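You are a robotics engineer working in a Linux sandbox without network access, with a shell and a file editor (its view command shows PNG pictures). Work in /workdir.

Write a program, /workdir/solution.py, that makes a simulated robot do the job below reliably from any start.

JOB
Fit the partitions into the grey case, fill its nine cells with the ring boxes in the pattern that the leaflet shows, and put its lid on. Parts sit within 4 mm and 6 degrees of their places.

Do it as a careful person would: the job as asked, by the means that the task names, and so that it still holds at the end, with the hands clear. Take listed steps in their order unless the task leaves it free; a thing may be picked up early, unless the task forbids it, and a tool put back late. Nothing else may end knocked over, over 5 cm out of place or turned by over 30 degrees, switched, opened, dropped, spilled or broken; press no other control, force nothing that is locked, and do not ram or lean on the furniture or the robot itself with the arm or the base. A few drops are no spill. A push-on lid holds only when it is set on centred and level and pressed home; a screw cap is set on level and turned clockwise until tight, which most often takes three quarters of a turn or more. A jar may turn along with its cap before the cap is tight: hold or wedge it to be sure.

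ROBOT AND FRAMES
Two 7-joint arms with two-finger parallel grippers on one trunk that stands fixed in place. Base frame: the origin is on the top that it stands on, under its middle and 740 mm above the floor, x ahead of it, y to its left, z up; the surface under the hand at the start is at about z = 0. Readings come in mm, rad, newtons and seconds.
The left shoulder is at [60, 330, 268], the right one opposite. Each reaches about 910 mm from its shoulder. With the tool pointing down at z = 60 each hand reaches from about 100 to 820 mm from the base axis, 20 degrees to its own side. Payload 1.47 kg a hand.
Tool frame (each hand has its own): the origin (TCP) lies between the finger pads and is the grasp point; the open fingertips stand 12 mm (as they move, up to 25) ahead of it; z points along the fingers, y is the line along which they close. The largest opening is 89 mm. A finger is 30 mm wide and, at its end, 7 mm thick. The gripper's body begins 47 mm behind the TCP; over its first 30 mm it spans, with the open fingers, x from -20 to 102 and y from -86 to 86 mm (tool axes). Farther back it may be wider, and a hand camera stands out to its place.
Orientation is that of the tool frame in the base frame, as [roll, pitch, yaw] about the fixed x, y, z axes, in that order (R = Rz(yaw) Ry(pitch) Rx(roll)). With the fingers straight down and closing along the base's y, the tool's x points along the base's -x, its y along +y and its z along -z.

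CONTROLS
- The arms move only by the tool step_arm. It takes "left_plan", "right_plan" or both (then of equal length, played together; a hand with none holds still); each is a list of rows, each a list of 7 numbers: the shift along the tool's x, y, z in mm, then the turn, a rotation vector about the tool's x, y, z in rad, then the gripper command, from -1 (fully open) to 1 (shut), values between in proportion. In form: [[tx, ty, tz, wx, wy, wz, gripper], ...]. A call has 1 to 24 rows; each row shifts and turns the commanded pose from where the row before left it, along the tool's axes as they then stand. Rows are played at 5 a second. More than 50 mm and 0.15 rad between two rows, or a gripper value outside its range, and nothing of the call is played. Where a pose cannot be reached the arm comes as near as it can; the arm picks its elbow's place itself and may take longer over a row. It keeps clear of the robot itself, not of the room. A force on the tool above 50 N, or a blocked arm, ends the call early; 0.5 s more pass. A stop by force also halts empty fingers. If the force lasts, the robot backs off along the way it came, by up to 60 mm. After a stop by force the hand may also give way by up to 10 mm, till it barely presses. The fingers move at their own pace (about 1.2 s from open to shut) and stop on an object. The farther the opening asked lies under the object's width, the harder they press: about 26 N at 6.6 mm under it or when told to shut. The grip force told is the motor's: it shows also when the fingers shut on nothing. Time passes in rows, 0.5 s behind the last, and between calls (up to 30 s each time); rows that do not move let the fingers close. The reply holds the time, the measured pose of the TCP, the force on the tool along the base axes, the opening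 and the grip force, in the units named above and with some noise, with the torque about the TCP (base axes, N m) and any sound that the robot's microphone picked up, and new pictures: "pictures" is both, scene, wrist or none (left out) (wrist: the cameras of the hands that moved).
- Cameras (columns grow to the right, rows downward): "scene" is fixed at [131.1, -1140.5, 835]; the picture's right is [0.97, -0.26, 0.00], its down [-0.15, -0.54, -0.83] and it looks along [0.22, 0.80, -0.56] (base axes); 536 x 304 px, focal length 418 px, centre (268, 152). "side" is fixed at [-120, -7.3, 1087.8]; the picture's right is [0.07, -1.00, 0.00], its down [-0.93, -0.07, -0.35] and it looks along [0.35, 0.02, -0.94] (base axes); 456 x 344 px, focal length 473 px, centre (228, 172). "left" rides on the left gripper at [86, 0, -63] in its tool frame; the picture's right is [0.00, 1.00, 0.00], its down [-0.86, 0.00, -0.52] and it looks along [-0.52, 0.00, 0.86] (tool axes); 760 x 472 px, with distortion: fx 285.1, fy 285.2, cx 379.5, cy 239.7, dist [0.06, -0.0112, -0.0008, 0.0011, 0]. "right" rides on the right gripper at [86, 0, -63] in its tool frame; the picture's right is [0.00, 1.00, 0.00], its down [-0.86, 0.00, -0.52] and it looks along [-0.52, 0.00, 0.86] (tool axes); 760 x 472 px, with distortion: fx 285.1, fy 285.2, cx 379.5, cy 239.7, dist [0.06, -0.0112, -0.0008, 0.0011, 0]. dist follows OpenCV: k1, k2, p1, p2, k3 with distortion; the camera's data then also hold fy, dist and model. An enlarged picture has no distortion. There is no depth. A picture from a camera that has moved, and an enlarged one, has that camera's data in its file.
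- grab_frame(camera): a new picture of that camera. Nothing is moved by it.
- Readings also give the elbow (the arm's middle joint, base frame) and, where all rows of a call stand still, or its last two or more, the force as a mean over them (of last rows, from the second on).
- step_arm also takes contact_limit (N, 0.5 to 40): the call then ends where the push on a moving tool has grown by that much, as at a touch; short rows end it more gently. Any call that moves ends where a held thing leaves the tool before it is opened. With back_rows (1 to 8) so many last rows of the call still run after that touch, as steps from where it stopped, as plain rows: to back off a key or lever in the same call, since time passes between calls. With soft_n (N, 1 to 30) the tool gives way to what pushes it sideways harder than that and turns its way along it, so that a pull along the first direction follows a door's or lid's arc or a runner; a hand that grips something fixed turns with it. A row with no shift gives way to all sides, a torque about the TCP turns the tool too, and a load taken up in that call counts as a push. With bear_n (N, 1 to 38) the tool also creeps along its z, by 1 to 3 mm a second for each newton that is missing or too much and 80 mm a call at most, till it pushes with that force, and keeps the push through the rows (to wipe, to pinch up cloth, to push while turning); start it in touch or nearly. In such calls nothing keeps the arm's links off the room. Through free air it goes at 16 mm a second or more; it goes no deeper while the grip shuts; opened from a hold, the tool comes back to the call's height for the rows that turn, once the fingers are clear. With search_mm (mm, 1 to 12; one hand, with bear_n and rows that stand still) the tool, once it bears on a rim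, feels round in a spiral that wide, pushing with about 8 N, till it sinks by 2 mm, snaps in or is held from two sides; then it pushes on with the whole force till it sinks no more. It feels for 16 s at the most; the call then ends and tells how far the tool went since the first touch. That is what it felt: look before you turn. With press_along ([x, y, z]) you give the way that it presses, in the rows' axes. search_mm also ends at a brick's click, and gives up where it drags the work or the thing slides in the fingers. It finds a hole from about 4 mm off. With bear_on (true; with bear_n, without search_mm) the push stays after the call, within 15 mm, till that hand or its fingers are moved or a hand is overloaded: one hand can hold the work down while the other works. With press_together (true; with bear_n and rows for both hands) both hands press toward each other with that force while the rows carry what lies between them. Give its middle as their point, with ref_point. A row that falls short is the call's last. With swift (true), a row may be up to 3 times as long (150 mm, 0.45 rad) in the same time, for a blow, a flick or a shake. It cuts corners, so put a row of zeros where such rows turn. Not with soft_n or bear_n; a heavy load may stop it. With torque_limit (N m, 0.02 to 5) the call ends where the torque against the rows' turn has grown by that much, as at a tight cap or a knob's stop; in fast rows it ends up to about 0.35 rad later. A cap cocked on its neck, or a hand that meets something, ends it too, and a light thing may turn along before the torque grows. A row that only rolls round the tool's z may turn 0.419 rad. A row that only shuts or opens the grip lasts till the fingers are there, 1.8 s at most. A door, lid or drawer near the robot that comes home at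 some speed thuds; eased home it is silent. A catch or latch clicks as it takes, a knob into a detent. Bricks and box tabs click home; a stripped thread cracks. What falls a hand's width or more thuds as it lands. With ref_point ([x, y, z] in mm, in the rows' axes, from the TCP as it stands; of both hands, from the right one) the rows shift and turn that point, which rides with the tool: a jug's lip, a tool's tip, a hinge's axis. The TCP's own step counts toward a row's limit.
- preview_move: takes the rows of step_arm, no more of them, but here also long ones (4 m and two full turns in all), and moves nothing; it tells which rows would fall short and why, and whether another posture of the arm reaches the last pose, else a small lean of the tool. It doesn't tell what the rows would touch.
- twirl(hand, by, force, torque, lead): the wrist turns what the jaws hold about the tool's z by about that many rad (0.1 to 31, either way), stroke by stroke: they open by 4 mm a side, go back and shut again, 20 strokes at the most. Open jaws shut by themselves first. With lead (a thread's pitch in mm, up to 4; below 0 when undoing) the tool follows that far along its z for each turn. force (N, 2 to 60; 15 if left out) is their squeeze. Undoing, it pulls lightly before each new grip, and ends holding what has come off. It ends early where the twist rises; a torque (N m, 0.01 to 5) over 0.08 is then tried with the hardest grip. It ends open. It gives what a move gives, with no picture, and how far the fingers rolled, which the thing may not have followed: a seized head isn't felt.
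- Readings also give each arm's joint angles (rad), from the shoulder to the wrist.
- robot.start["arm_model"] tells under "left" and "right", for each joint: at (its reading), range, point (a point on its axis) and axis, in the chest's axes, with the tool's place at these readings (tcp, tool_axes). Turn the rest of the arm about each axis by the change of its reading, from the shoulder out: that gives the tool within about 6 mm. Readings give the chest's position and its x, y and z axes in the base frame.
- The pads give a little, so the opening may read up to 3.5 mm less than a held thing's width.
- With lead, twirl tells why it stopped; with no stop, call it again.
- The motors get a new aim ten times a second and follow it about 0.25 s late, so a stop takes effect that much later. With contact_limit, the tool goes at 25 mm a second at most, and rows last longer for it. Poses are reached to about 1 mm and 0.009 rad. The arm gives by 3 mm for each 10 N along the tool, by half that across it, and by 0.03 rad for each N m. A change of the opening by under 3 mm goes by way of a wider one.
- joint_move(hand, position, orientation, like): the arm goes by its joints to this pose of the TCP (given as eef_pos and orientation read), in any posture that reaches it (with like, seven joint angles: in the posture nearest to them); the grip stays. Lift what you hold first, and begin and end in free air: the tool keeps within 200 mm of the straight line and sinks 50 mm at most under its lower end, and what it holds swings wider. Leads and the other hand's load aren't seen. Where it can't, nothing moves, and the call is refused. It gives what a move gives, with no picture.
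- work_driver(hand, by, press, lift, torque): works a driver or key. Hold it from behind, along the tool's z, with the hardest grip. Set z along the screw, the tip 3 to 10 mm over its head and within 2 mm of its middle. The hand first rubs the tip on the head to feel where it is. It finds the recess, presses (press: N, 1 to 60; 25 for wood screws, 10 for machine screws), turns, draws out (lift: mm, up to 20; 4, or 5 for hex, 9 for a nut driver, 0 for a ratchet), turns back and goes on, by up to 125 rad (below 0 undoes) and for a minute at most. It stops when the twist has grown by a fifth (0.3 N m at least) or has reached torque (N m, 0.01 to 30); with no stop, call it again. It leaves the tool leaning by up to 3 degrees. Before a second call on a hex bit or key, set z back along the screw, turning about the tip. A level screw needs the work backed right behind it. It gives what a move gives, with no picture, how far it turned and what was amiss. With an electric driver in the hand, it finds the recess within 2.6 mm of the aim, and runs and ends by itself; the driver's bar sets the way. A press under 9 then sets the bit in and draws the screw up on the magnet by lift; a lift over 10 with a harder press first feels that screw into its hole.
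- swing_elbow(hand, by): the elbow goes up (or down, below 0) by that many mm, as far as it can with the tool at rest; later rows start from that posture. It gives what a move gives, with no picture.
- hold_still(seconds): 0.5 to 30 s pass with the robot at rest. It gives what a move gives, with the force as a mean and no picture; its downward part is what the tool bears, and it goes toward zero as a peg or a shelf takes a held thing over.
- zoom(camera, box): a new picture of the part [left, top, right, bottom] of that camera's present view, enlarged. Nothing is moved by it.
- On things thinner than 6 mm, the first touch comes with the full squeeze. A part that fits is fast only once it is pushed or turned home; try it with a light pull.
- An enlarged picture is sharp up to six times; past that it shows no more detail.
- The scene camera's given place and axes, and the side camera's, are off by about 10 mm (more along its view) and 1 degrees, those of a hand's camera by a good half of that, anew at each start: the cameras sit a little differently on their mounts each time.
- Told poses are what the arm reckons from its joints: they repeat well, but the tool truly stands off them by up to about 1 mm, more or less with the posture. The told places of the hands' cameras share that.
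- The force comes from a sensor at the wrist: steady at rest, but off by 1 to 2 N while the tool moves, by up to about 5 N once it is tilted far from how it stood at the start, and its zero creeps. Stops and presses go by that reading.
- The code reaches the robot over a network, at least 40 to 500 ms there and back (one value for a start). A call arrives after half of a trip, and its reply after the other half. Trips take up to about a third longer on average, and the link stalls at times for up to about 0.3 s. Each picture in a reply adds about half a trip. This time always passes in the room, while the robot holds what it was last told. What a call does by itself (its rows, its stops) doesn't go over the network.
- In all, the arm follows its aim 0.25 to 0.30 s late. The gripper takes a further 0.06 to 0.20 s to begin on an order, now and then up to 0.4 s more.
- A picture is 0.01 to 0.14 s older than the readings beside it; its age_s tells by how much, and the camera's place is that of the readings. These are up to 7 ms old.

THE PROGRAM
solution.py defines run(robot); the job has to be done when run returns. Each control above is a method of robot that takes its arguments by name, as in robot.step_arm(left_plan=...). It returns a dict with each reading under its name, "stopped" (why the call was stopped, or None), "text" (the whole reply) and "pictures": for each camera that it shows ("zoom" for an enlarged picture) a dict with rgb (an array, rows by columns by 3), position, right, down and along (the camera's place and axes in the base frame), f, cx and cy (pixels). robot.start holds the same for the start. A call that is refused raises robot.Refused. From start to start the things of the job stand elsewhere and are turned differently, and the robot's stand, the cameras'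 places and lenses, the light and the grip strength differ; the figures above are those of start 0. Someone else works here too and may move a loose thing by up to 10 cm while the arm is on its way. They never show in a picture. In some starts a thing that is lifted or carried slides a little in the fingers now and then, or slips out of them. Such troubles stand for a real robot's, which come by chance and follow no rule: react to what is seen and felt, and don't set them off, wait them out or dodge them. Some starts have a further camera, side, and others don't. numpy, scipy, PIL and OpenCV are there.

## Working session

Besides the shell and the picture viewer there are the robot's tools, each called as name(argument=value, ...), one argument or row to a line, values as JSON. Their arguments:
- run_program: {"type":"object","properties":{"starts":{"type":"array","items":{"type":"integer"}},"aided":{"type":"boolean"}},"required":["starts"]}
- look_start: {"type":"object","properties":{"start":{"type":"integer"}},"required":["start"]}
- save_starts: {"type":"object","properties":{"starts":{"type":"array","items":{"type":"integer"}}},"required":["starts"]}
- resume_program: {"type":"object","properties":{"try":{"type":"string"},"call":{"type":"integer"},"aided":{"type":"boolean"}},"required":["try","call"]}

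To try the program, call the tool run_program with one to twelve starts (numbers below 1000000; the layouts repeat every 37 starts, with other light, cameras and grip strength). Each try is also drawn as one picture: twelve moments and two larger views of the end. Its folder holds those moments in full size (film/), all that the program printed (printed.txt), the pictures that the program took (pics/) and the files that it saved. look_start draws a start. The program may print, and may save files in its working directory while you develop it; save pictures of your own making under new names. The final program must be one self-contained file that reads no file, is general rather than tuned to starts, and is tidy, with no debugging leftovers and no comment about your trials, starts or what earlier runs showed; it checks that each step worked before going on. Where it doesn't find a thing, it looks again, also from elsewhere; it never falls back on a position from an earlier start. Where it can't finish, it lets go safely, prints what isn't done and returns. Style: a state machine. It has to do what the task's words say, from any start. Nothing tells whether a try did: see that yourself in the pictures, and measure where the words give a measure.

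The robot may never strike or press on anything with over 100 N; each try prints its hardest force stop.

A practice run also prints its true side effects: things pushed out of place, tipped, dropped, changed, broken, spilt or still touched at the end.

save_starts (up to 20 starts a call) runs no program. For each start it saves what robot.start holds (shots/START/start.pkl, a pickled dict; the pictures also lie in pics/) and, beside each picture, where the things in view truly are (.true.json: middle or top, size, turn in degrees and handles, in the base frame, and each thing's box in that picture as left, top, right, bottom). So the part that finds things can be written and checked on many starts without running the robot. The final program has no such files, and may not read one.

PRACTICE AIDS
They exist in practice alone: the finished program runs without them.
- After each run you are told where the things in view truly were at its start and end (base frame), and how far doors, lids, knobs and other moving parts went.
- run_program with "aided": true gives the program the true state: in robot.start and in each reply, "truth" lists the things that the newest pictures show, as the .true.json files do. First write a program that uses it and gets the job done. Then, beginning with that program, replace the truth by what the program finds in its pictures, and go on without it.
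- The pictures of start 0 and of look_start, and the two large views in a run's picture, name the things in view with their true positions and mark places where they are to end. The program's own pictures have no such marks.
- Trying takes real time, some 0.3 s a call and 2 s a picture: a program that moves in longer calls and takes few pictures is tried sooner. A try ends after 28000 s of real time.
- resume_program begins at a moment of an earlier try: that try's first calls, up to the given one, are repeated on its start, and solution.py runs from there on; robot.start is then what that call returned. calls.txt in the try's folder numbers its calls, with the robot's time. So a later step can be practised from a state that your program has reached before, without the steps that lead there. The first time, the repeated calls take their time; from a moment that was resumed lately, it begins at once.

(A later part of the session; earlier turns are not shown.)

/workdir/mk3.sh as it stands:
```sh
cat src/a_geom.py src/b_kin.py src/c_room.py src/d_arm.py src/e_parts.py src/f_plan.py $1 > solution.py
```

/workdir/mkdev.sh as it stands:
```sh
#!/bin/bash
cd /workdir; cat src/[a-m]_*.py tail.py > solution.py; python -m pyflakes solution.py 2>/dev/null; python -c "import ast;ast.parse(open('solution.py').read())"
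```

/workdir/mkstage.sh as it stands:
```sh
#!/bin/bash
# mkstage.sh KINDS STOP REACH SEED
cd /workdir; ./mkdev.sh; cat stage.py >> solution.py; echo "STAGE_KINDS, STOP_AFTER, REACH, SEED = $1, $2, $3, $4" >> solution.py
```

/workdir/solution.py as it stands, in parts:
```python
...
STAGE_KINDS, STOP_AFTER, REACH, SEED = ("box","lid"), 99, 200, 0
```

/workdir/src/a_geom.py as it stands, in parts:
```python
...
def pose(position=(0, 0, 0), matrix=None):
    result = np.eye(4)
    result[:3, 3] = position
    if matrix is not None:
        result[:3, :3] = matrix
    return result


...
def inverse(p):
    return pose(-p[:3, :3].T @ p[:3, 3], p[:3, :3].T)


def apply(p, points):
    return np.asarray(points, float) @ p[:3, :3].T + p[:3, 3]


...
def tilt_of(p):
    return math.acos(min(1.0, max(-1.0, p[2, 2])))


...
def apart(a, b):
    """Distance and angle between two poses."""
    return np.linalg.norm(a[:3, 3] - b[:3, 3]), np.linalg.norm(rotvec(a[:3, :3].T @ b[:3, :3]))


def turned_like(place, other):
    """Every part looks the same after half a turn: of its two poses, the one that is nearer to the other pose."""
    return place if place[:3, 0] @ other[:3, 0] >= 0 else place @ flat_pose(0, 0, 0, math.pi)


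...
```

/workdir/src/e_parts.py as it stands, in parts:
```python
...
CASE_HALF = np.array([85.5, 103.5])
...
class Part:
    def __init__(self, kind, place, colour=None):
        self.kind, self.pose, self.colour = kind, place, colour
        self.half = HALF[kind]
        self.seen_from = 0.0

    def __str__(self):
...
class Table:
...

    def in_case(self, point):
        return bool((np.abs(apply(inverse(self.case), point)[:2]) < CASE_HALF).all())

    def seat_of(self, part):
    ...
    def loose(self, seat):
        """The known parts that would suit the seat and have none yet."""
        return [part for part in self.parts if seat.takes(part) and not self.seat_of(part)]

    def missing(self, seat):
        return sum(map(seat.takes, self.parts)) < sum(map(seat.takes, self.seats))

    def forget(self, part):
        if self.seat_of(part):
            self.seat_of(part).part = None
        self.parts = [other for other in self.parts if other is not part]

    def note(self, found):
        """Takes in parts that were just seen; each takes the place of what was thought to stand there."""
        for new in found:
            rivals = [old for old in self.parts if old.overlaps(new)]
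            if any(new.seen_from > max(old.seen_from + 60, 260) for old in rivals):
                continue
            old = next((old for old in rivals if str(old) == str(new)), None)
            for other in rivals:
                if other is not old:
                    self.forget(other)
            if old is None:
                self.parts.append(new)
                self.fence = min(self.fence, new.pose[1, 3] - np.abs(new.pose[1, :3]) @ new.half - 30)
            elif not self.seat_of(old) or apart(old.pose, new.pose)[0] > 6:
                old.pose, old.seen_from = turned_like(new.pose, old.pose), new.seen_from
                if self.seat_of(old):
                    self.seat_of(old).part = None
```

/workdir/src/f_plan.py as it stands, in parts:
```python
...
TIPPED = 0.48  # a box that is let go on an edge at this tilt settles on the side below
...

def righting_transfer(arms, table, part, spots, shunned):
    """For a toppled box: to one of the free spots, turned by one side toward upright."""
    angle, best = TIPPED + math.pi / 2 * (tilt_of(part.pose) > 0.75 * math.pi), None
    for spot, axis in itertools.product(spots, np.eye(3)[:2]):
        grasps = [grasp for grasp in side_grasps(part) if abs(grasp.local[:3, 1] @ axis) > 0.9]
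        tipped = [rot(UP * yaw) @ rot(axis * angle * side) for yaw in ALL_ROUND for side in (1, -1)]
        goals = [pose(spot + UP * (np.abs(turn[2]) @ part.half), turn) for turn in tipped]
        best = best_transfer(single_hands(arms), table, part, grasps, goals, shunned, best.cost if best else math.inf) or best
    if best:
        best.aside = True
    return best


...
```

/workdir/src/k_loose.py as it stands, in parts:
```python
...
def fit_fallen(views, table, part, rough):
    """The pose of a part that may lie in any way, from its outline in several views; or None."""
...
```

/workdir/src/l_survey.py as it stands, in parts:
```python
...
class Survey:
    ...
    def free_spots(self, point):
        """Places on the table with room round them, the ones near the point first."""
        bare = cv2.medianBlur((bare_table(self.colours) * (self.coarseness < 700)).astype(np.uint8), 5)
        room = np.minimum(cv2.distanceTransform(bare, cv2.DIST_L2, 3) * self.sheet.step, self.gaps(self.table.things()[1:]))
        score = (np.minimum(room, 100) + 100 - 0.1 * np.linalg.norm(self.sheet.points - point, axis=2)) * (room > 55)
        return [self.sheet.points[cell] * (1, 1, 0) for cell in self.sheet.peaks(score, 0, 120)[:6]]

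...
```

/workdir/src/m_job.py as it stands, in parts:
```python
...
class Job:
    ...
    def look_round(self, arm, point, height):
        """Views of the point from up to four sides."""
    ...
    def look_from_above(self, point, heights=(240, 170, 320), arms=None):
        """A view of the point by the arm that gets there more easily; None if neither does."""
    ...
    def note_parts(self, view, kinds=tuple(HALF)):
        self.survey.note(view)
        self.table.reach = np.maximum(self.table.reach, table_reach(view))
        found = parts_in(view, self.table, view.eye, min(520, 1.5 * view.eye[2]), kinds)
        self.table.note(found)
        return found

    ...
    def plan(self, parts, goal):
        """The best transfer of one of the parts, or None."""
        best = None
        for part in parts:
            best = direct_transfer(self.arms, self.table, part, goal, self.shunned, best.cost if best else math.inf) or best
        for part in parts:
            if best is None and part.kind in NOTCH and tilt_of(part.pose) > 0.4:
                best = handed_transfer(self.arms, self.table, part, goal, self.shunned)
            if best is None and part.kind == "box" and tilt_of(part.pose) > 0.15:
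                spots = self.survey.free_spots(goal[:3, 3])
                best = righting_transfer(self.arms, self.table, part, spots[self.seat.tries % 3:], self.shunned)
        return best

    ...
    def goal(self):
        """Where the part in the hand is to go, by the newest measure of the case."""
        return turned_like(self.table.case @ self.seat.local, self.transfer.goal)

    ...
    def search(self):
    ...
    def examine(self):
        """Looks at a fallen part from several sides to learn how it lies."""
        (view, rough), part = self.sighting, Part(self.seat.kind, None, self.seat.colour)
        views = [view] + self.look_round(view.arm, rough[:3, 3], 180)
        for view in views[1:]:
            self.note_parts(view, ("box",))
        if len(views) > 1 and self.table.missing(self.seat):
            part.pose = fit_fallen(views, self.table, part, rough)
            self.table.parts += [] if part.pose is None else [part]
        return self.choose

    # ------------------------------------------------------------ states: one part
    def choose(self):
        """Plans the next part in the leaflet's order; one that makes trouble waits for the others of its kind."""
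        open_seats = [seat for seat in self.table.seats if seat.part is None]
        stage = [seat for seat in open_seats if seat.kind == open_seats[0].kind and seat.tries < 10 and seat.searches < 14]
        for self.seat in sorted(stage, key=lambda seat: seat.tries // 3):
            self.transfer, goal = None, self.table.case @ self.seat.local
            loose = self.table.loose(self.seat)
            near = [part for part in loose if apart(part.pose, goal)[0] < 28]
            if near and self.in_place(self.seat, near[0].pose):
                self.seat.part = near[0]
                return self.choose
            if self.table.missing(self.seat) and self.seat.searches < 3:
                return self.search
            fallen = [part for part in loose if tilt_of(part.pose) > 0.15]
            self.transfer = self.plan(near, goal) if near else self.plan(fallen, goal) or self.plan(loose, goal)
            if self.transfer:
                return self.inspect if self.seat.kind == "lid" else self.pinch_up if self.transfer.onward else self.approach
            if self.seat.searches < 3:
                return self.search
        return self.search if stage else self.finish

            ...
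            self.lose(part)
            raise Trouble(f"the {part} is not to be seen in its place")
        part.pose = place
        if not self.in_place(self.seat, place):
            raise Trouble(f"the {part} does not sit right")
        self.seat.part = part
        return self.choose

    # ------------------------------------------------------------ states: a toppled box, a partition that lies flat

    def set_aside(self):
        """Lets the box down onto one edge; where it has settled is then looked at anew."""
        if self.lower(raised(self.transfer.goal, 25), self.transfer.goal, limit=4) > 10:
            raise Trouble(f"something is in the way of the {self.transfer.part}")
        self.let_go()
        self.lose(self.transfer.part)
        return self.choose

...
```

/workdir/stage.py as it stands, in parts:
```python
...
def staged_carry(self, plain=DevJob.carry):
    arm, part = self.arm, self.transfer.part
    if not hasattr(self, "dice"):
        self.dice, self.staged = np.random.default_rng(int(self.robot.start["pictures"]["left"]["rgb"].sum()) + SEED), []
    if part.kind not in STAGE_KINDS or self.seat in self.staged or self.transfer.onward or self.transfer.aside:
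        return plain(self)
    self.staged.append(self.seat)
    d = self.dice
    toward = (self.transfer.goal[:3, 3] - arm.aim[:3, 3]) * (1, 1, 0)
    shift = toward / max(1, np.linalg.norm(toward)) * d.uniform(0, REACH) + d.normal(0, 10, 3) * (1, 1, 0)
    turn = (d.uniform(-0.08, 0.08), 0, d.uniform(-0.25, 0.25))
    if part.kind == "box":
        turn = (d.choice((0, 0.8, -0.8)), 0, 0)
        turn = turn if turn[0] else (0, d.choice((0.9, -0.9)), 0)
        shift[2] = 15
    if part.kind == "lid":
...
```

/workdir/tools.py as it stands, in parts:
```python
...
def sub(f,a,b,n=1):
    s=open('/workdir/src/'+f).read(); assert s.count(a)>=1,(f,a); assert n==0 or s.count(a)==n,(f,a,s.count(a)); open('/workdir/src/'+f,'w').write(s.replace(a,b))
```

```bash
cd /workdir && cp -r src tmp/src_v19 && python - <<'E'
from tools import *
sub('e_parts.py','''        self.seen_from = 0.0
''','''        self.seen_from = 0.0  # the camera's distance, if the pose comes from a single view
''')
sub('e_parts.py','''    def in_case(self, point):
        return bool((np.abs(apply(inverse(self.case), point)[:2]) < CASE_HALF).all())
''','''    def in_case(self, point, margin=0.0):
        return bool((np.abs(apply(inverse(self.case), point)[:2]) < CASE_HALF + margin).all())

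    def astray(self, part):
        """Whether a loose part has toppled, or is a box that has got onto the case or its holder."""
        return tilt_of(part.pose) > 0.15 or part.kind == "box" and self.in_case(part.pose[:3, 3], 35)

    def doubtful(self, part):
        """A box that leans on the case can look upright in a single view."""
        cells = [self.case @ seat.local for seat in self.seats if seat.kind == "box"]
        return part.kind == "box" and part.seen_from > 0 and self.in_case(part.pose[:3, 3], 35) and not any(
            np.allclose(apart(turned_like(part.pose, cell), cell), 0, atol=(7, 0.2)) for cell in cells)

    def packed_round(self, part):
        """The seated boxes next to the part, the nearest first."""
        boxes = [(apart(seat.part.pose, part.pose)[0], seat.part) for seat in self.seats if seat.kind == "box" and seat.part]
        return [box for distance, box in sorted(boxes, key=lambda pair: pair[0]) if distance < 85]
''')
sub('e_parts.py','''            if any(new.seen_from > max(old.seen_from + 60, 260) for old in rivals):''',
'''            if any(new.seen_from > max(old.seen_from + 60, 260) or old.kind == "box" and tilt_of(old.pose) > 0.15 for old in rivals):''')
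sub('f_plan.py','''def righting_transfer(arms, table, part, spots, shunned):
    """For a toppled box: to one of the free spots, turned by one side toward upright."""
    angle, best = TIPPED + math.pi / 2 * (tilt_of(part.pose) > 0.75 * math.pi), None
''','''def aside_transfer(arms, table, part, spots, shunned):
    """Takes a box to one of the free spots; a toppled one is turned by one side toward upright."""
    angle, best = TIPPED * (tilt_of(part.pose) > 0.15) + math.pi / 2 * (tilt_of(part.pose) > 0.75 * math.pi), None
''')
sub('m_job.py','''            if best is None and part.kind == "box" and tilt_of(part.pose) > 0.15:
                spots = self.survey.free_spots(goal[:3, 3])
                best = righting_transfer(self.arms, self.table, part, spots[self.seat.tries % 3:], self.shunned)
''','''            if best is None and part.kind == "box" and self.table.astray(part):
                spots = self.survey.free_spots(goal[:3, 3])[self.seat.tries % 3:]
                for box in [part] + self.table.packed_round(part):
                    best = best or aside_transfer(self.arms, self.table, box, spots, self.shunned)
''')
sub('m_job.py','''        (view, rough), part = self.sighting, Part(self.seat.kind, None, self.seat.colour)
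        views = [view] + self.look_round(view.arm, rough[:3, 3], 180)
        for view in views[1:]:
            self.note_parts(view, ("box",))
        if len(views) > 1 and self.table.missing(self.seat):
            part.pose = fit_fallen(views, self.table, part, rough)
            self.table.parts += [] if part.pose is None else [part]
        return self.choose
''','''        view, rough = self.sighting
        view = view or self.look_from_above(rough[:3, 3])
        views = [] if view is None else [view] + self.look_round(view.arm, rough[:3, 3], 180)
        for view in views:
            self.note_parts(view, ("box",))
        known = [part for part in self.table.loose(self.seat) if part.kind == "box" and apart(part.pose, rough)[0] < 30]
        part = known[0] if known else Part(self.seat.kind, None, self.seat.colour)
        self.table.forget(part)
        if self.table.missing(self.seat):
            place = fit_fallen(views, self.table, part, rough) if len(views) > 1 else None
            part.pose, part.seen_from = part.pose if place is None else place, 0.0
            self.table.parts += [] if part.pose is None else [part]
        return self.choose
''')
sub('m_job.py','''        """Plans the next part in the leaflet's order; one that makes trouble waits for the others of its kind."""''',
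'''        """Plans the next part in the leaflet's order. One that has gone astray comes first, one that makes trouble waits."""''')
sub('m_job.py','''        for self.seat in sorted(stage, key=lambda seat: seat.tries // 3):''',
'''        for self.seat in sorted(stage, key=lambda seat: (not any(map(self.table.astray, self.table.loose(seat))), seat.tries // 3)):''')
sub('m_job.py','''            if self.table.missing(self.seat) and self.seat.searches < 3:
                return self.search
            fallen = [part for part in loose if tilt_of(part.pose) > 0.15]
            self.transfer = self.plan(near, goal) if near else self.plan(fallen, goal) or self.plan(loose, goal)
''','''            if self.table.missing(self.seat) and self.seat.searches < 3:
                return self.search
            for part in filter(self.table.doubtful, loose):
                self.sighting, part.seen_from = (None, part.pose), 0.0
                return self.examine
            strays = list(filter(self.table.astray, loose))
            others = [part for part in loose if part not in strays]
            self.transfer = self.plan(near, goal) if near else self.plan(strays, goal) or self.plan(others, goal)
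''')
sub('m_job.py','''        """Lets the box down onto one edge; where it has settled is then looked at anew."""
''','''        """Lets the box down, a toppled one onto one edge; where it has settled is then looked at anew."""
        self.seat.tries += 1
''')
sub('m_job.py','# ------------------------------------------------------------ states: a toppled box, a partition that lies flat','# ------------------------------------------------------------ states: a box that is toppled or in the way, a partition that lies flat')
E
grep -n "righting" src/*.py *.py | grep -v "^solution"; cat rep.sh lg.sh; sed -n 1,200p rep3.py
```

```text
#!/bin/bash
# summary of runs
for d in "$@"; do echo "== $d"; f=$d/log.txt; [ -f $f ] || f=$d/printed.txt; grep -nE "^[a-zA-Z_]|REFUSED|CLOSE|NOTE|left the tool|NONE|blocked|in_place False|try_again" $f | cut -c1-200; done
#!/bin/bash
# lg.sh RUN FROM TO
sed -n "$2,$3p" runs/$1/log.txt | sed 's/stopped in row \([0-9]*\).*tool got/row \1/' | cut -c1-${4:-190}
import glob,re,sys
for d in sys.argv[1:]:
    t=open(d+'/log.txt').read().split('\n[')
    out=[]
    for i,s in enumerate(t):
        if '] set_partition' in s.split('\n')[0]:
            g=re.findall(r'gap (-?[\d.]+)',s); st=re.findall(r'stopped step_arm.*? F \[(.*?)\]',s)
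            out.append(('/'.join(g) or 'X')+'('+str(len(st))+')')
    print(d.split('/')[1],out)
```

```bash
cd /workdir && python - <<'E'
s=open('stage.py').read()
s=s.replace('''    self.staged.append(self.seat)
''','''    if part.kind == "box" and REACH > 100 and (self.table.seats.index(self.seat) + self.offset) % 3:
        return plain(self)
    self.staged.append(self.seat)
''').replace('''+ SEED), []
''','''+ SEED), []
        self.offset = self.dice.integers(3)
''')
open('stage.py','w').write(s)
E
./mkstage.sh '("box",)' 99 200 1
```

```text
(no output)
```

run_program(
  starts=[0,6,2,7],
  aided=true,
)

```text
start 0: the program ran to its end; ended at 718 s after 362 calls; force stops 0; side effects: none; picture: runs/037_start0/film.png
truly, at the start (base frame, mm): long partition middle [229.0, -265.0, 17.0], turned -90.0 degrees; short partition middle [297.0, -265.0, 17.0], turned -90.0 degrees; long partition middle [263.0, -265.0, 17.0], turned -90.0 degrees; short partition middle [331.0, -265.0, 17.0], turned -90.0 degrees; red ring box middle [192.0, 100.0, 20.0], turned 158.0 degrees; green ring box middle [206.0, 307.0, 20.0], turned 88.0 degrees; blue ring box middle [192.0, 10.0, 20.0], turned 109.0 degrees; cream ring box middle [381.0, 315.0, 20.0], turned -24.0 degrees; yellow ring box middle [405.0, 183.0, 20.0], turned -91.0 degrees; cream ring box middle [503.0, 338.0, 20.0], turned -121.0 degrees; blue ring box middle [161.0, 209.0, 20.0], turned -24.0 degrees; green ring box middle [187.0, -70.0, 20.0], turned -120.0 degrees; red ring box middle [335.0, 399.0, 20.0], turned -38.0 degrees; window lid middle [498.0, -299.0, 24.0], turned 5.0 degrees; trade case middle [365.0, -10.0, 13.0], turned -90.0 degrees; case leaflet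 middle [578.0, 47.0, 133.0], turned -89.0 degrees
truly, at the end (base frame, mm): long partition middle [337.0, -11.0, 14.0], turned -90.0 degrees; short partition middle [365.0, 23.0, 14.0], turned 0.0 degrees; long partition middle [393.0, -10.0, 14.0], turned -90.0 degrees; short partition middle [365.0, -45.0, 14.0], turned 0.0 degrees; red ring box middle [309.0, 56.0, 23.0], turned 90.0 degrees; green ring box middle [310.0, -8.0, 23.0], turned 90.0 degrees; blue ring box middle [422.0, 56.0, 23.0], turned 90.0 degrees; cream ring box middle [367.0, -78.0, 23.0], turned -90.0 degrees; yellow ring box middle [365.0, -11.0, 23.0], turned -90.0 degrees; cream ring box middle [366.0, 58.0, 23.0], turned -90.0 degrees; blue ring box middle [310.0, -80.0, 23.0], turned -90.0 degrees; green ring box middle [422.0, -12.0, 23.0], turned -90.0 degrees; red ring box middle [423.0, -79.0, 23.0], turned -90.0 degrees; window lid middle [365.0, -10.0, 41.0], turned 90.0 degrees
staged_carry: staged
staged_carry: staged
staged_carry: staged
verify: the green ring box does not sit right
The case is packed and its lid is on.
END t 717 calls 362 pics 93 cpu 102 box offs [1.2 2.  2.  0.8 1.2 2.8 1.2 3.1 1.2]

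start 6: the program ran to its end; ended at 835 s after 423 calls; force stops 0; side effects: none; picture: runs/037_start6/film.png
truly, at the start (base frame, mm): long partition middle [229.0, -115.0, 17.0], turned -90.0 degrees; short partition middle [297.0, -115.0, 17.0], turned -90.0 degrees; long partition middle [263.0, -115.0, 17.0], turned -90.0 degrees; short partition middle [331.0, -115.0, 17.0], turned -90.0 degrees; red ring box middle [237.0, 380.0, 20.0], turned -170.0 degrees; green ring box middle [502.0, 512.0, 20.0], turned -138.0 degrees; blue ring box middle [262.0, 459.0, 20.0], turned -109.0 degrees; cream ring box middle [133.0, 464.0, 20.0], turned 158.0 degrees; yellow ring box middle [465.0, 313.0, 20.0], turned 107.0 degrees; cream ring box middle [446.0, 427.0, 20.0], turned -137.0 degrees; blue ring box middle [134.0, 82.0, 20.0], turned 121.0 degrees; green ring box middle [132.0, 164.0, 20.0], turned 14.0 degrees; red ring box middle [192.0, 243.0, 20.0], turned 75.0 degrees; window lid middle [546.0, -168.0, 24.0], turned 116.0 degrees; trade case middle [365.0, 140.0, 13.0], turned -90.0 degrees; case leaflet middle [624.0, 220.0, 133.0], turned -90.0 degrees
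truly, at the end (base frame, mm): long partition middle [392.0, 140.0, 14.0], turned -90.0 degrees; short partition middle [364.0, 174.0, 14.0], turned 0.0 degrees; long partition middle [337.0, 140.0, 14.0], turned -90.0 degrees; short partition middle [365.0, 106.0, 14.0], turned 0.0 degrees; red ring box middle [422.0, 70.0, 23.0], turned 90.0 degrees; green ring box middle [420.0, 138.0, 23.0], turned 90.0 degrees; blue ring box middle [423.0, 209.0, 23.0], turned -90.0 degrees; cream ring box middle [366.0, 71.0, 23.0], turned 90.0 degrees; yellow ring box middle [367.0, 139.0, 23.0], turned -90.0 degrees; cream ring box middle [365.0, 207.0, 23.0], turned -90.0 degrees; blue ring box middle [309.0, 74.0, 23.0], turned 90.0 degrees; green ring box middle [310.0, 141.0, 23.0], turned -90.0 degrees; red ring box middle [311.0, 208.0, 23.0], turned 90.0 degrees; window lid middle [366.0, 141.0, 41.0], turned 90.0 degrees
staged_carry: staged
staged_carry: staged
verify: the yellow ring box does not sit right
verify: the cream ring box does not sit right
staged_carry: staged
The case is packed and its lid is on.
END t 835 calls 423 pics 109 cpu 111 box offs [3.  1.8 2.5 1.1 2.9 1.9 2.8 2.2 2.4]

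start 2: the program ran to its end; ended at 862 s after 377 calls; force stops 0; side effects: none; picture: runs/037_start2/film.png
truly, at the start (base frame, mm): long partition middle [229.0, -365.0, 17.0], turned -90.0 degrees; short partition middle [297.0, -365.0, 17.0], turned -90.0 degrees; long partition middle [263.0, -365.0, 17.0], turned -90.0 degrees; short partition middle [331.0, -365.0, 17.0], turned -90.0 degrees; red ring box middle [229.0, 102.0, 20.0], turned -167.0 degrees; green ring box middle [146.0, 170.0, 20.0], turned -140.0 degrees; blue ring box middle [393.0, 115.0, 20.0], turned -63.0 degrees; cream ring box middle [351.0, 280.0, 20.0], turned -172.0 degrees; yellow ring box middle [277.0, 210.0, 20.0], turned -176.0 degrees; cream ring box middle [377.0, 196.0, 20.0], turned 0.0 degrees; blue ring box middle [216.0, -6.0, 20.0], turned 93.0 degrees; green ring box middle [207.0, -120.0, 20.0], turned 10.0 degrees; red ring box middle [472.0, 146.0, 20.0], turned -8.0 degrees; window lid middle [570.0, -385.0, 24.0], turned -26.0 degrees; case leaflet middle [625.0, -23.0, 133.0], turned -90.0 degrees; trade case middle [365.0, -110.0, 13.0], turned -90.0 degrees
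truly, at the end (base frame, mm): long partition middle [337.0, -110.0, 14.0], turned -90.0 degrees; short partition middle [365.0, -145.0, 14.0], turned 0.0 degrees; long partition middle [393.0, -110.0, 14.0], turned -90.0 degrees; short partition middle [364.0, -77.0, 14.0], turned 0.0 degrees; red ring box middle [423.0, -177.0, 23.0], turned 90.0 degrees; green ring box middle [422.0, -110.0, 23.0], turned 90.0 degrees; blue ring box middle [421.0, -42.0, 23.0], turned -89.0 degrees; cream ring box middle [365.0, -179.0, 23.0], turned 90.0 degrees; yellow ring box middle [366.0, -109.0, 23.0], turned 90.0 degrees; cream ring box middle [367.0, -44.0, 23.0], turned 90.0 degrees; blue ring box middle [308.0, -181.0, 23.0], turned 90.0 degrees; green ring box middle [308.0, -112.0, 23.0], turned -90.0 degrees; red ring box middle [309.0, -41.0, 23.0], turned -90.0 degrees; window lid middle [366.0, -110.0, 41.0], turned 90.0 degrees
staged_carry: staged
staged_carry: staged
reach: the yellow ring box is no longer between the fingers
approach: the yellow ring box is not where it was
staged_carry: staged
The case is packed and its lid is on.
END t 862 calls 377 pics 97 cpu 104 box offs [0.6 1.3 2.  2.  2.  0.6 1.5 1.7 2.6]

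start 7: the program ran to its end; ended at 1169 s after 571 calls; force stops 0; side effects: none; picture: runs/037_start7/film.png
truly, at the start (base frame, mm): long partition middle [229.0, -115.0, 17.0], turned -90.0 degrees; short partition middle [297.0, -115.0, 17.0], turned -90.0 degrees; long partition middle [263.0, -115.0, 17.0], turned -90.0 degrees; short partition middle [331.0, -115.0, 17.0], turned -90.0 degrees; red ring box middle [276.0, 353.0, 20.0], turned -65.0 degrees; green ring box middle [323.0, 476.0, 20.0], turned -77.0 degrees; blue ring box middle [393.0, 573.0, 20.0], turned -173.0 degrees; cream ring box middle [202.0, 198.0, 20.0], turned -52.0 degrees; yellow ring box middle [584.0, 537.0, 20.0], turned -144.0 degrees; cream ring box middle [292.0, 571.0, 20.0], turned -154.0 degrees; blue ring box middle [109.0, 462.0, 20.0], turned -76.0 degrees; green ring box middle [120.0, 204.0, 20.0], turned -141.0 degrees; red ring box middle [402.0, 319.0, 20.0], turned -89.0 degrees; window lid middle [520.0, -139.0, 24.0], turned -100.0 degrees; trade case middle [365.0, 140.0, 13.0], turned -90.0 degrees; case leaflet middle [585.0, 267.0, 133.0], turned -86.0 degrees
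truly, at the end (base frame, mm): long partition middle [394.0, 141.0, 14.0], turned -90.0 degrees; short partition middle [366.0, 175.0, 14.0], turned 0.0 degrees; long partition middle [338.0, 141.0, 14.0], turned -90.0 degrees; short partition middle [365.0, 107.0, 14.0], turned 0.0 degrees; red ring box middle [423.0, 72.0, 23.0], turned -90.0 degrees; green ring box middle [422.0, 142.0, 23.0], turned -90.0 degrees; blue ring box middle [422.0, 207.0, 23.0], turned 90.0 degrees; cream ring box middle [366.0, 73.0, 23.0], turned 90.0 degrees; yellow ring box middle [367.0, 141.0, 23.0], turned 90.0 degrees; cream ring box middle [365.0, 209.0, 23.0], turned 90.0 degrees; blue ring box middle [310.0, 74.0, 23.0], turned 90.0 degrees; green ring box middle [310.0, 139.0, 23.0], turned -90.0 degrees; red ring box middle [312.0, 209.0, 23.0], turned 90.0 degrees; window lid middle [366.0, 142.0, 41.0], turned -90.0 degrees; case leaflet middle [585.0, 267.0, 133.0], turned -86.0 degrees
reach: the fingers did not get down to the blue ring box
approach: the blue ring box is not where it was
staged_carry: staged
staged_carry: staged
verify: the cream ring box does not sit right
staged_carry: staged
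approach: the blue ring box or its neighbour stands otherwise than was thought
grasp: the blue ring box is not between the fingers
verify: the green ring box does not sit right
grasp: the blue ring box is not between the fingers
staged_carry: the left arm was stopped on its way
The case is packed and its lid is on.
END t 1169 calls 571 pics 142 cpu 155 box offs [2.  1.  1.6 0.8 1.2 0.2 2.2 2.  1. ]
```

```bash
cd /workdir && ./rep.sh runs/037_start7; n=$(grep -n "stopped on its way" runs/037_start7/log.txt | cut -d: -f1); ./lg.sh 037_start7 $((n-14)) $((n+40)); cat t_track.py
```

```text
== runs/037_start7
166:reach: the fingers did not get down to the blue ring box
172:    measure blue ring box: None NONE
174:approach: the blue ring box is not where it was
233:staged_carry: staged
364:staged_carry: staged
380:    #241 CLOSE joint_move right wall 245 leaflet 260 deviation 33 q [ 1.05 -0.02 -0.21  2.2  -0.01  0.95  2.06]
415:    in_place False: [-3.4 -0.8  0. ] yaw 0.1 tilt 0.0
416:verify: the cream ring box does not sit right
419:    in_place False: [-3.4 -0.8  0. ] yaw 0.1 tilt 0.0
498:staged_carry: staged
528:    in_place False: [ 2.5 -1.3  0.2] yaw 2.0 tilt 92.9
535:approach: the blue ring box or its neighbour stands otherwise than was thought
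538:    in_place False: [2.5 0.1 0.3] yaw -0.3 tilt 89.2
554:    in_place False: [ 0.5 -0.7  1.7] yaw -1.4 tilt 94.1
568:    in_place False: [ 0.5 -0.7  1.7] yaw -1.4 tilt 94.1
582:    in_place False: [ 0.5 -0.7  1.7] yaw -1.4 tilt 94.1
591:grasp: the blue ring box is not between the fingers
616:[831s #395] try_again
655:    in_place False: [-3.6 -1.4  0. ] yaw 0.3 tilt 0.0
656:verify: the green ring box does not sit right
659:    in_place False: [-3.6 -1.4  0. ] yaw 0.3 tilt 0.0
713:    in_place False: [-0.1 -3.1 -0.3] yaw 7.4 tilt 91.9
722:grasp: the blue ring box is not between the fingers
751:    in_place False: [ 7.3 -3.9  2.3] yaw 1.5 tilt 93.5
765:    in_place False: [ 7.3 -3.9  2.3] yaw 1.5 tilt 93.5
775:    #481 CLOSE joint_move left wall 259 leaflet 276 deviation 246 q [0.73 0.07 0.2  2.19 0.02 0.89 2.13]
776:    #481 stopped joint_move: stopped (left hand): the held thing left the tool; the commanded pose is now the measured one pos [331.7 -42.4 152.2] F [-4.5 -3.8 -0.7] w 0.0
777:staged_carry: the left arm was stopped on its way
780:    in_place False: [ 7.3 -3.9  2.3] yaw 1.5 tilt 93.5
807:    #502 CLOSE joint_move left wall 255 leaflet 266 deviation 24 q [ 0.82 -0.03  0.03  2.22 -0.    0.95  2.42]
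934:The case is packed and its lid is on.
935:END t 1169 calls 571 pics 142 cpu 155 box offs [2.  1.  1.6 0.8 1.2 0.2 2.2 2.  1. ]
    lowered: gap 0.4 F [ 0.3 -0.1  0.6] T [4. 1. 0.]
[987s #473] choose
    in_place False: [ 7.3 -3.9  2.3] yaw 1.5 tilt 93.5
    -> blue ring box at (-56, -68) in the case: left cost 4.7 from [310.  138.1  23. ] yaw 90.5 tilt 0.0 grasp [ 0.   0.  37.8] w 40.0 open 48.0 tilt 0
       aside [ 260.  -267.7   20. ] yaw 45.0 tilt 0.0 tool tilt at pick 0 at drop 0
[987s #473] approach
    pic 118 call 477 tool [311.2 137.5 135.2]
    measure green ring box: [309.9 140.4  23. ] yaw 90.5 tilt 0.0 err [-0.1 -0.6  0. ] yaw 0.5
    saw 7, known 13
[993s #477] reach
[997s #478] grasp
[1003s #480] carry
    #481 CLOSE joint_move left wall 259 leaflet 276 deviation 246 q [0.73 0.07 0.2  2.19 0.02 0.89 2.13]
    #481 stopped joint_move: stopped (left hand): the held thing left the tool; the commanded pose is now the measured one pos [331.7 -42.4 152.2] F [-4.5 -3.8 -0.7] w 0.0
staged_carry: the left arm was stopped on its way
[1004s #481] recover
[1004s #481] choose
    in_place False: [ 7.3 -3.9  2.3] yaw 1.5 tilt 93.5
    -> blue ring box at (-56, -68) in the case: left cost 4.4 from [313.5  77.9  25.3] yaw -88.5 tilt 93.5 grasp [-0.  30.6  3.9] w 54.0 open 70.0 tilt 76
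       aside [ 90.  112.3  27. ] yaw -90.0 tilt 27.5 tool tilt at pick 18 at drop 48
[1004s #481] approach
    pic 119 call 485 tool [308.5  75.1 130.1]
    measure blue ring box: [312.5  77.9  24.8] yaw -90.2 tilt 86.8 err [-1.5 -0.1  1.8] yaw -0.2
    saw 6, known 12
[1010s #485] reach
[1014s #486] grasp
[1020s #488] carry
[1023s #490] set_aside
    #491 stopped step_arm: row 15 pos [115.2 112.2  47.8] F [ 0.  -0.2  1.5] w 53.2
    lowered: gap 2.8 F [ 0.  -0.2  1.5] T [ 7.  1. -4.]
[1030s #493] choose
[1030s #493] search
    pic 120 call 495 tool [ 90.2  99.1 240.1]
    saw 6, known 12
      blue ring box [421.9 205.7  23. ] err [-0.1 -1.3  0. ] yaw 0.6
      blue ring box [103.9 112.1  20. ] err [0.9 0.1 0. ] yaw -0.2
      red ring box [312.  208.4  23. ] err [ 0.  -0.6  0. ] yaw -0.5
      cream ring box [365.2 207.5  23. ] err [ 0.2 -1.5  0. ] yaw -0.9
      yellow ring box [367.3 139.9  23. ] err [ 0.3 -1.1  0. ] yaw -0.5
      green ring box [421.3 140.6  23. ] err [-0.7 -1.4  0. ] yaw -0.2
[1032s #495] examine
    pic 121 call 497 tool [346.7 -85.5 204.5]
    pic 122 call 499 tool [346.2  84.7 205.1]
    pic 123 call 501 tool [354.3  -0.6 179.9]
    #502 CLOSE joint_move left wall 255 leaflet 266 deviation 24 q [ 0.82 -0.03  0.03  2.22 -0.    0.95  2.42]
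    pic 124 call 503 tool [354.8  -1.2 179.8]
    saw 6, known 12
    saw 6, known 13
    saw 7, known 13
    saw 8, known 13
    saw 2, known 14
    sighting [354.2  -0.8   0. ] yaw 168.0 tilt 0.0
    last part cream ring box [ 110.  -108.2   20. ] yaw 44.7 tilt 0.0 err [-0.  -0.2  0. ] yaw -0.3 [([110.0, -108.0, 20.0], 0), ([365.0, 209.0, 23.0], 0)]
    cpu 3.0
[1048s #503] choose
from dev import *
for run in sys.argv[1:]:
    L=pickle.load(open(f'runs/{run}/log2.pkl','rb')); print('==',run)
    last={}
    for i,r in enumerate(L):
        if r['case'] is None or not r['truth']: continue
        for x in r['truth']:
            if 'ring box' not in x['name'] or abs(x['centre'][2]-23)>1: continue
            loc=apply(inverse(r['case']),x['centre']); cell=(int(round(loc[0]/56)),int(round(loc[1]/68)))
            c=np.array(x['centre'][:2])
            if cell in last and np.abs(c-last[cell][0]).max()>1.1:
                print(f"  pic {last[cell][1]}->{i} {r['state']} {r['part'][:2]} w {r['width']} tool {apply(inverse(r['case']),r['tool'][:3,3])} : cell {cell} {x['name']} moved {c-last[cell][0]}")
            last[cell]=(c,i)
```

```bash
cd /workdir && ./lg.sh 037_start7 392 418; echo ...; ./lg.sh 037_start7 526 660
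```

```text
    -> cream ring box at (0, -68) in the case: left cost 7.7 from [365.4  -5.   26.9] yaw -22.8 tilt 90.2 grasp [10.6 -0.  33.7] w 40.0 open 56.0 tilt 36
[498s #244] approach
    pic 60 call 249 tool [363.6 -38.6 112.3]
    measure cream ring box: [365.2  -6.8  29.5] yaw 110.2 tilt 89.5 err [ 0.2 -1.8  2.5] yaw 23.2
    saw 6, known 14
[516s #249] reach
[522s #250] grasp
[527s #252] carry
[532s #253] line_up
    pic 61 call 255 tool [364.6  60.2 108.1]
    held: [365.4  75.4  72.4] yaw -90.4 tilt 0.9 err [ 0.4  1.4 -0.6] yaw -0.4 vs expected [-4.1  0.6 -2. ] yaw -0.3 tilt 0.8
    case ok True moved [ 0.9 -1. ] 0.12 err [ 0.3 -1.6] 0.11
    pic 62 call 257 tool [365.   54.2 110. ]
    held: [365.3  70.5  74.3] yaw -89.8 tilt 0.5 err [ 1.3  1.5 -0.7] yaw 0.2 vs expected [-0.6 -0.2 -0.2] yaw 0.1 tilt 0.5
    case ok True moved [0.2 0.1] 0.01 err [ 0.5 -1.5] 0.12
[534s #257] set_box
    #258 stopped step_arm: row 16 pos [365.8  54.4  58.1] F [0.2 0.2 1.7] w 39.2
    lowered: gap -0.7 F [0.2 0.2 1.7] T [ 0. 13.  8.]
[539s #258] release
[542s #260] verify
    pic 63 call 261 tool [365.7  54.4 118. ]
    case ok True moved [ 0.1 -0. ] -0.04 err [ 0.6 -1.6] 0.08
    measure cream ring box: [366.4  67.1  23. ] yaw -89.9 tilt 0.0 err [ 0.4 -0.9  0. ] yaw 0.1
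    in_place False: [-3.4 -0.8  0. ] yaw 0.1 tilt 0.0
verify: the cream ring box does not sit right
[542s #261] recover
[542s #261] choose
...
    cpu 7.5
[682s #335] choose
    in_place False: [ 2.5 -1.3  0.2] yaw 2.0 tilt 92.9
    -> blue ring box at (-56, -68) in the case: left cost 7.9 from [311.   74.6  23.2] yaw 92.1 tilt 92.9 grasp [  0.  -38.9   3.9] w 54.0 open 62.0 tilt 76
       aside [ 120.  -117.7   27. ] yaw 90.0 tilt 27.5 tool tilt at pick 17 at drop 48
[682s #335] approach
    pic 82 call 339 tool [305.4  71.6 136.7]
    measure blue ring box: [309.6  74.6  23.3] yaw 89.8 tilt 89.2 err [-0.4 -0.4  0.3] yaw -1.2
    saw 8, known 14
approach: the blue ring box or its neighbour stands otherwise than was thought
[694s #339] recover
[694s #339] choose
    in_place False: [2.5 0.1 0.3] yaw -0.3 tilt 89.2
[694s #339] examine
    pic 83 call 341 tool [297.1  75.  239.8]
    pic 84 call 343 tool [310.  -10.1 204.6]
    pic 85 call 345 tool [309.9 158.7 204.4]
    pic 86 call 347 tool [309.5  82.4 180.1]
    pic 87 call 349 tool [310.1  65.5 180. ]
    saw 8, known 14
    saw 8, known 14
    saw 8, known 14
    saw 7, known 14
    saw 5, known 14
    sighting [309.6  74.6  23.3] yaw 89.8 tilt 89.2
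    last part blue ring box [310.5  72.7  24.7] yaw -91.3 tilt 94.1 err [ 0.5 -2.3  1.7] yaw -2.3 [([421.0, 206.0, 23.0], 0), ([310.0, 75.0, 23.0], 90)]
    cpu 8.5
[714s #349] choose
    in_place False: [ 0.5 -0.7  1.7] yaw -1.4 tilt 94.1
    -> blue ring box at (-56, -68) in the case: left cost 5.6 from [366.2  71.6  23. ] yaw -90.0 tilt 0.0 grasp [ 0.   0.  35.9] w 54.0 open 62.0 tilt 0
       aside [360.  352.3  20. ] yaw -45.0 tilt 0.0 tool tilt at pick 0 at drop 0
[714s #349] approach
    pic 88 call 352 tool [366.4  71.6 133.9]
    measure cream ring box: [365.6  70.6  23. ] yaw -89.8 tilt 0.0 err [-0.4 -0.4  0. ] yaw 0.2
    saw 7, known 14
[730s #352] reach
[735s #353] grasp
[740s #355] carry
[742s #356] set_aside
    #357 stopped step_arm: row 16 pos [360.4 351.8  56.6] F [-0.2  0.2  1.3] w 52.8
    lowered: gap -0.1 F [-0.2  0.2  1.3] T [ 2.  8. -2.]
[750s #359] choose
    in_place False: [ 0.5 -0.7  1.7] yaw -1.4 tilt 94.1
    -> blue ring box at (-56, -68) in the case: left cost 4.6 from [311.2 139.2  23. ] yaw 89.8 tilt 0.0 grasp [ 0.   0.  37.8] w 40.0 open 48.0 tilt 0
       aside [170.   42.3  20. ] yaw 45.0 tilt 0.0 tool tilt at pick 0 at drop 0
[750s #359] approach
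    pic 89 call 363 tool [312.2 138.7 135.6]
    measure green ring box: [310.9 138.2  23. ] yaw 89.9 tilt 0.0 err [-0.1 -0.8  0. ] yaw -0.1
    saw 7, known 13
[759s #363] reach
[764s #364] grasp
[769s #366] carry
[771s #367] set_aside
    #368 stopped step_arm: row 16 pos [169.9  42.6  58.5] F [0.1 0.5 1.1] w 39.2
    lowered: gap -0.1 F [0.1 0.5 1.1] T [5. 3. 0.]
[778s #370] choose
    in_place False: [ 0.5 -0.7  1.7] yaw -1.4 tilt 94.1
    -> blue ring box at (-56, -68) in the case: right cost 6.9 from [310.5  72.7  24.7] yaw -91.3 tilt 94.1 grasp [-0.  38.9  3.9] w 54.0 open 62.0 tilt 76
       aside [ 140.  -157.7   27. ] yaw -45.0 tilt 27.5 tool tilt at pick 20 at drop 48
[778s #370] approach
    pic 90 call 376 tool [304.1  78.3 137.5]
    measure blue ring box: [311.4  74.7  28.3] yaw -89.1 tilt 89.2 err [ 1.4 -0.3  5.3] yaw -0.1
    saw 7, known 13
[791s #376] reach
[796s #377] grasp
grasp: the blue ring box is not between the fingers
[798s #378] recover
[802s #380] choose
[802s #380] search
    pic 91 call 383 tool [119.9 471.3 240.1]
    saw 2, known 13
      red ring box [311.7 205.8  23. ] err [ 0.7 -2.2  0. ] yaw 0.5
      cream ring box [360.8 351.5  20. ] err [ 0.8 -0.5  0. ] yaw -0.1
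[810s #383] choose
    -> cream ring box at (0, -68) in the case: left cost 1.4 from [360.8 351.5  20. ] yaw 134.9 tilt 0.0 grasp [ 0.   0.  29.5] w 40.0 open 56.0 tilt 0
[810s #383] approach
    pic 92 call 387 tool [361.4 350.5 124.3]
    measure cream ring box: [360.9 351.9  20. ] yaw 134.9 tilt 0.0 err [ 0.9 -0.1  0. ] yaw -0.1
    saw 2, known 13
[815s #387] reach
    pic 93 call 389 tool [361.3 351.1  49.6]
[819s #389] grasp
[824s #391] carry
[826s #392] line_up
    pic 94 call 394 tool [365.9  71.3 105.2]
    held: [366.5  71.7  75.9] yaw 90.1 tilt 0.2 err [ 0.5 -1.3 -0.1] yaw 0.1 vs expected [ 0.1 -0.6  0.8] yaw 0.1 tilt 0.4
    case ok True moved [ 0.  -1.8] -0.24 err [ 0.6 -1.5] -0.12
[827s #394] set_box
    #395 stopped step_arm: row 14 pos [365.7  69.8  58.5] F [-0.2 -0.1  0.7] w 39.2
    lowered: gap 6.2 F [-0.2 -0.1  0.7] T [ 2. -1.  0.]
[831s #395] try_again
[832s #396] line_up
    pic 95 call 398 tool [365.2  70.1 104.3]
    held: [365.3  70.7  69.7] yaw 89.5 tilt 0.8 err [ 0.3 -1.3 -0.3] yaw -0.5 vs expected [ 0.1  0.1 -5.3] yaw -0.1 tilt 0.7
    case ok True moved [ 0.1 -0. ] 0.04 err [ 0.7 -1.5] -0.08
    pic 96 call 400 tool [364.9  69.3 109.2]
    held: [365.   70.   74.7] yaw 89.5 tilt 1.0 err [ 0.  -1.   0.7] yaw -0.5 vs expected [-0.2  0.2  0.1] yaw -0.0 tilt 0.6
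    case ok True moved [-0.3  0.1] 0.05 err [ 0.4 -1.4] -0.02
[836s #400] set_box
    #401 stopped step_arm: row 16 pos [364.4  70.5  59.2] F [0.7 0.5 0.8] w 39.2
    lowered: gap 1.7 F [0.7 0.5 0.8] T [ 3. 12. -2.]
[840s #401] release
[842s #403] verify
    pic 97 call 404 tool [363.9  70.1 119.2]
    case ok True moved [ 0.  -0.1] -0.03 err [ 0.4 -1.5] -0.05
    measure cream ring box: [364.9  71.   23. ] yaw 89.5 tilt 0.0 err [ 0.9 -1.   0. ] yaw -0.5
    in_place True: [0.6 0.4 0. ] yaw -0.4 tilt 0.0
[842s #404] choose
    -> green ring box at (-56, 0) in the case: left cost 1.6 from [168.9  42.6  20. ] yaw 44.9 tilt 0.0 grasp [ 0.   0.  29.5] w 40.0 open 56.0 tilt 0
[842s #404] approach
    pic 98 call 408 tool [169.9  42.8 124.5]
    measure green ring box: [170.3  42.5  20. ] yaw 45.0 tilt 0.0 err [ 0.3 -0.5  0. ] yaw 0.0
    saw 1, known 13
[849s #408] reach
    pic 99 call 410 tool [171.5  42.6  49.2]
[853s #410] grasp
[859s #412] carry
[860s #413] line_up
    pic 100 call 415 tool [309.9 138.9 104.7]
    held: [309.3 137.2  74.9] yaw 90.1 tilt 0.7 err [ 0.3 -0.8 -0.1] yaw 0.1 vs expected [-1.2  0.5 -0.2] yaw 0.1 tilt 0.5
    case ok False moved [0. 0.] 0.00 err [ 0.4 -1.5] -0.05
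[861s #415] set_box
    #416 stopped step_arm: row 16 pos [310.2 139.8  52.7] F [-0.4  0.2  1.5] w 39.2
    lowered: gap -0.1 F [-0.4  0.2  1.5] T [0. 3. 0.]
[866s #416] release
[868s #418] verify
    pic 101 call 419 tool [310.6 139.6 112.9]
    case ok True moved [-0.6  4. ] -0.04 err [-0.2  2.5] -0.09
    measure green ring box: [310.3 139.   23. ] yaw 90.2 tilt 0.0 err [ 0.3 -1.   0. ] yaw 0.2
    in_place False: [-3.6 -1.4  0. ] yaw 0.3 tilt 0.0
verify: the green ring box does not sit right
[868s #419] recover
[868s #419] choose
    in_place False: [-3.6 -1.4  0. ] yaw 0.3 tilt 0.0
    -> green ring box at (-56, 0) in the case: left cost 4.4 from [310.3 139.   23. ] yaw 90.2 tilt 0.0 grasp [ 0.   0.  37.8] w 40.0 open 48.0 tilt 0
```

```bash
cd /workdir && cat > t_stat.py <<'E'
import re,sys,glob,numpy as np
np.set_printoptions(precision=2,suppress=True,linewidth=200)
num=lambda s:[float(x) for x in s.split()]
jumps=[];place=[];held=[];merr=[]
for d in sys.argv[1:]:
    t=open(d+'/log.txt').read()
    errs=[]
    for blk in t.split('\n[')[1:]:
        st=blk.split('\n')[0].split('] ')[-1]
        for m in re.finditer(r'case ok True moved \[(.*?)\] \S+ err \[(.*?)\] (\S+)',blk):
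            errs.append((num(m[2]),st,re.findall(r'pic (\d+)',blk)[:1]))
        if st=='verify':
            m=re.search(r'measure (\w+) ring box.*err \[(.*?)\] yaw.*\n.*in_place \w+: \[(.*?)\]',blk); c=re.search(r'case ok .* err \[(.*?)\]',blk)
            if m and c: place.append(num(m[3])[:2]); merr.append(np.subtract(num(m[2])[:2],num(c[1])))
    E=np.array([e[0] for e in errs]); med=np.median(E,0)
    for e in errs:
        j=np.linalg.norm(e[0]-med); jumps.append(j)
        if j>2: print(d,e[1],e[2],e[0],'median',med)
print('case jumps',np.percentile(jumps,[50,90,97,99,100]),len(jumps))
P=np.linalg.norm(place,axis=1); print('verify off',np.percentile(P,[50,90,97,99,100]),len(P),np.std(place,0))
M=np.linalg.norm(merr,axis=1); print('verify rel. error',np.percentile(M,[50,90,97,99,100]))
E
python t_stat.py runs/02[2-5]_* runs/035_* runs/037_*; grep -h "box offs" runs/02[2-5]_*/log.txt | sed 's/.*box offs//' | head -40; sed -n 1,45p src/i_see.py
```

```text
 [1.7 2.3 1.8 0.9 3.1 2.3 1.8 1.8 1.3]
 [1.1 1.8 1.1 0.5 1.1 1.1 1.5 1.5 1.8]
 [1.8 1.8 0.5 1.1 2.7 1.8 1.1 0.5 0.5]
 [0.8 2.1 1.8 1.2 1.2 1.2 0.8 0.8 0.8]
 [2.1 0.8 0.2 1.  0.8 2.1 1.2 0.8 2. ]
 [1.8 1.9 1.1 0.4 0.4 0.4 0.4 1.8 2.2]
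 [2.2 1.  2.  0.  1.  1.  2.2 0.  0. ]
 [1.4 1.4 1.4 2.  1.  1.  2.2 1.4 2.8]
 [2.2 1.  1.4 1.4 0.  1.  1.4 2.8 2.2]
 [2.2 1.  1.4 2.  2.2 1.4 2.  1.  1. ]
 [1.4 2.2 2.2 1.  3.2 2.8 1.4 1.  2.2]


# ---------------------------------------------------------------- finding things

ON_TABLE = np.array([15.0, 15.0, 0, 0, 0, 0.15])


def paper(rgb):
    return share(rgb, "grey", "cream") * np.clip((rgb[..., 1] - 70) / 30, 0, 1)


def signed(cue):
    return lambda rgb: 2 * cue(rgb) - 1


def bare_table(rgb):
    return (np.abs(tint_of(rgb) - np.mean(TINTS["table"], 0)).max(-1) < 0.075) * (rgb[..., 1] > 25) * 1.0


def sheet_under(views, step, reach=520):
    eyes = np.array([view.eye for view in views]) * (1, 1, 0)
    return Sheet((eyes.max(0) + eyes.min(0)) / 2, (eyes.max(0) - eyes.min(0))[:2] / 2 + reach, step)


def table_reach(view):
    """How far ahead and to the left bare table top is seen: there is no wall before that.

    Only wide areas count, since the leaflet has small green prints."""
    small = cv2.resize(view.rgb, None, fx=0.5, fy=0.5, interpolation=cv2.INTER_AREA)
    bare = cv2.morphologyEx(bare_table(cv2.blur(small, (3, 3))).astype(np.uint8), cv2.MORPH_OPEN, np.ones((7, 7)))
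    _, labels, sizes, _ = cv2.connectedComponentsWithStats(bare)
    bare *= sizes[labels, cv2.CC_STAT_AREA] > 2500
    points = view.on_level(np.argwhere(bare)[:, ::-1] * 2 + 0.5, 0) if bare.any() else np.zeros((0, 3))
    points = points[np.linalg.norm(points - view.eye, axis=1) < 2.6 * view.eye[2]]
    return np.sort(points[:, :2], 0)[-20] if len(points) > 100 else np.full(2, -math.inf)


def case_edges(eye):
    """The outer edge of the rim, but not where the wall under it shows as a sliver that would blur it."""
    edges = ring(rectangle(*CASE_HALF, CASE_RIM), mix(0, 0, 1), spacing=7)
    return [edge for edge in edges if not 0.012 < (eye - edge.points[0]) @ edge.out / (eye[2] - CASE_RIM) < 0.12 + eye[2] / 1500]


def fit_case(view, start, loose, blocks=()):
    """First by the border of its grey, which nothing inside the case can mimic, then by the rim's edge."""Traceback (most recent call last):
  File "/workdir/t_stat.py", line 6, in <module>
    t=open(d+'/log.txt').read()
      ~~~~^^^^^^^^^^^^^^
FileNotFoundError: [Errno 2] No such file or directory: 'runs/022_start86/log.txt'
```

```bash
cd /workdir && python t_stat.py $(for d in runs/02[1-5]_* runs/035_* runs/037_*; do [ -f $d/log.txt ] && echo $d; done)
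```

```text
runs/025_start188 line_up ['23'] [-1.7, -1.6] median [0.55 0.1 ]
runs/025_start189 verify ['59'] [2.5, -0.1] median [-0.3  -0.15]
runs/025_start190 verify ['60'] [0.4, 3.3] median [-0.5  0. ]
runs/025_start196 verify ['64'] [0.1, -1.9] median [0.05 0.1 ]
runs/035_start6 line_up ['43'] [-0.5, 0.2] median [ 1.  -1.2]
runs/037_start2 verify ['13'] [-1.3, -0.8] median [ 0.7 -0.9]
runs/037_start2 line_up ['53'] [-1.3, -1.6] median [ 0.7 -0.9]
runs/037_start2 line_up ['53'] [-1.3, -1.1] median [ 0.7 -0.9]
runs/037_start2 verify ['77'] [0.9, 1.6] median [ 0.7 -0.9]
runs/037_start2 line_up ['84'] [-1.3, -1.2] median [ 0.7 -0.9]
runs/037_start6 verify ['99'] [-0.2, 0.4] median [ 0.9 -1.3]
runs/037_start7 verify ['101'] [-0.2, 2.5] median [ 0.3 -0.9]
case jumps [0.61 1.35 1.86 2.1  3.44] 535
verify off [1.34 2.37 3.62 4.36 8.08] 181 [1.34 1.08]
verify rel. error [0.78 1.28 1.72 2.96 4.03]
```

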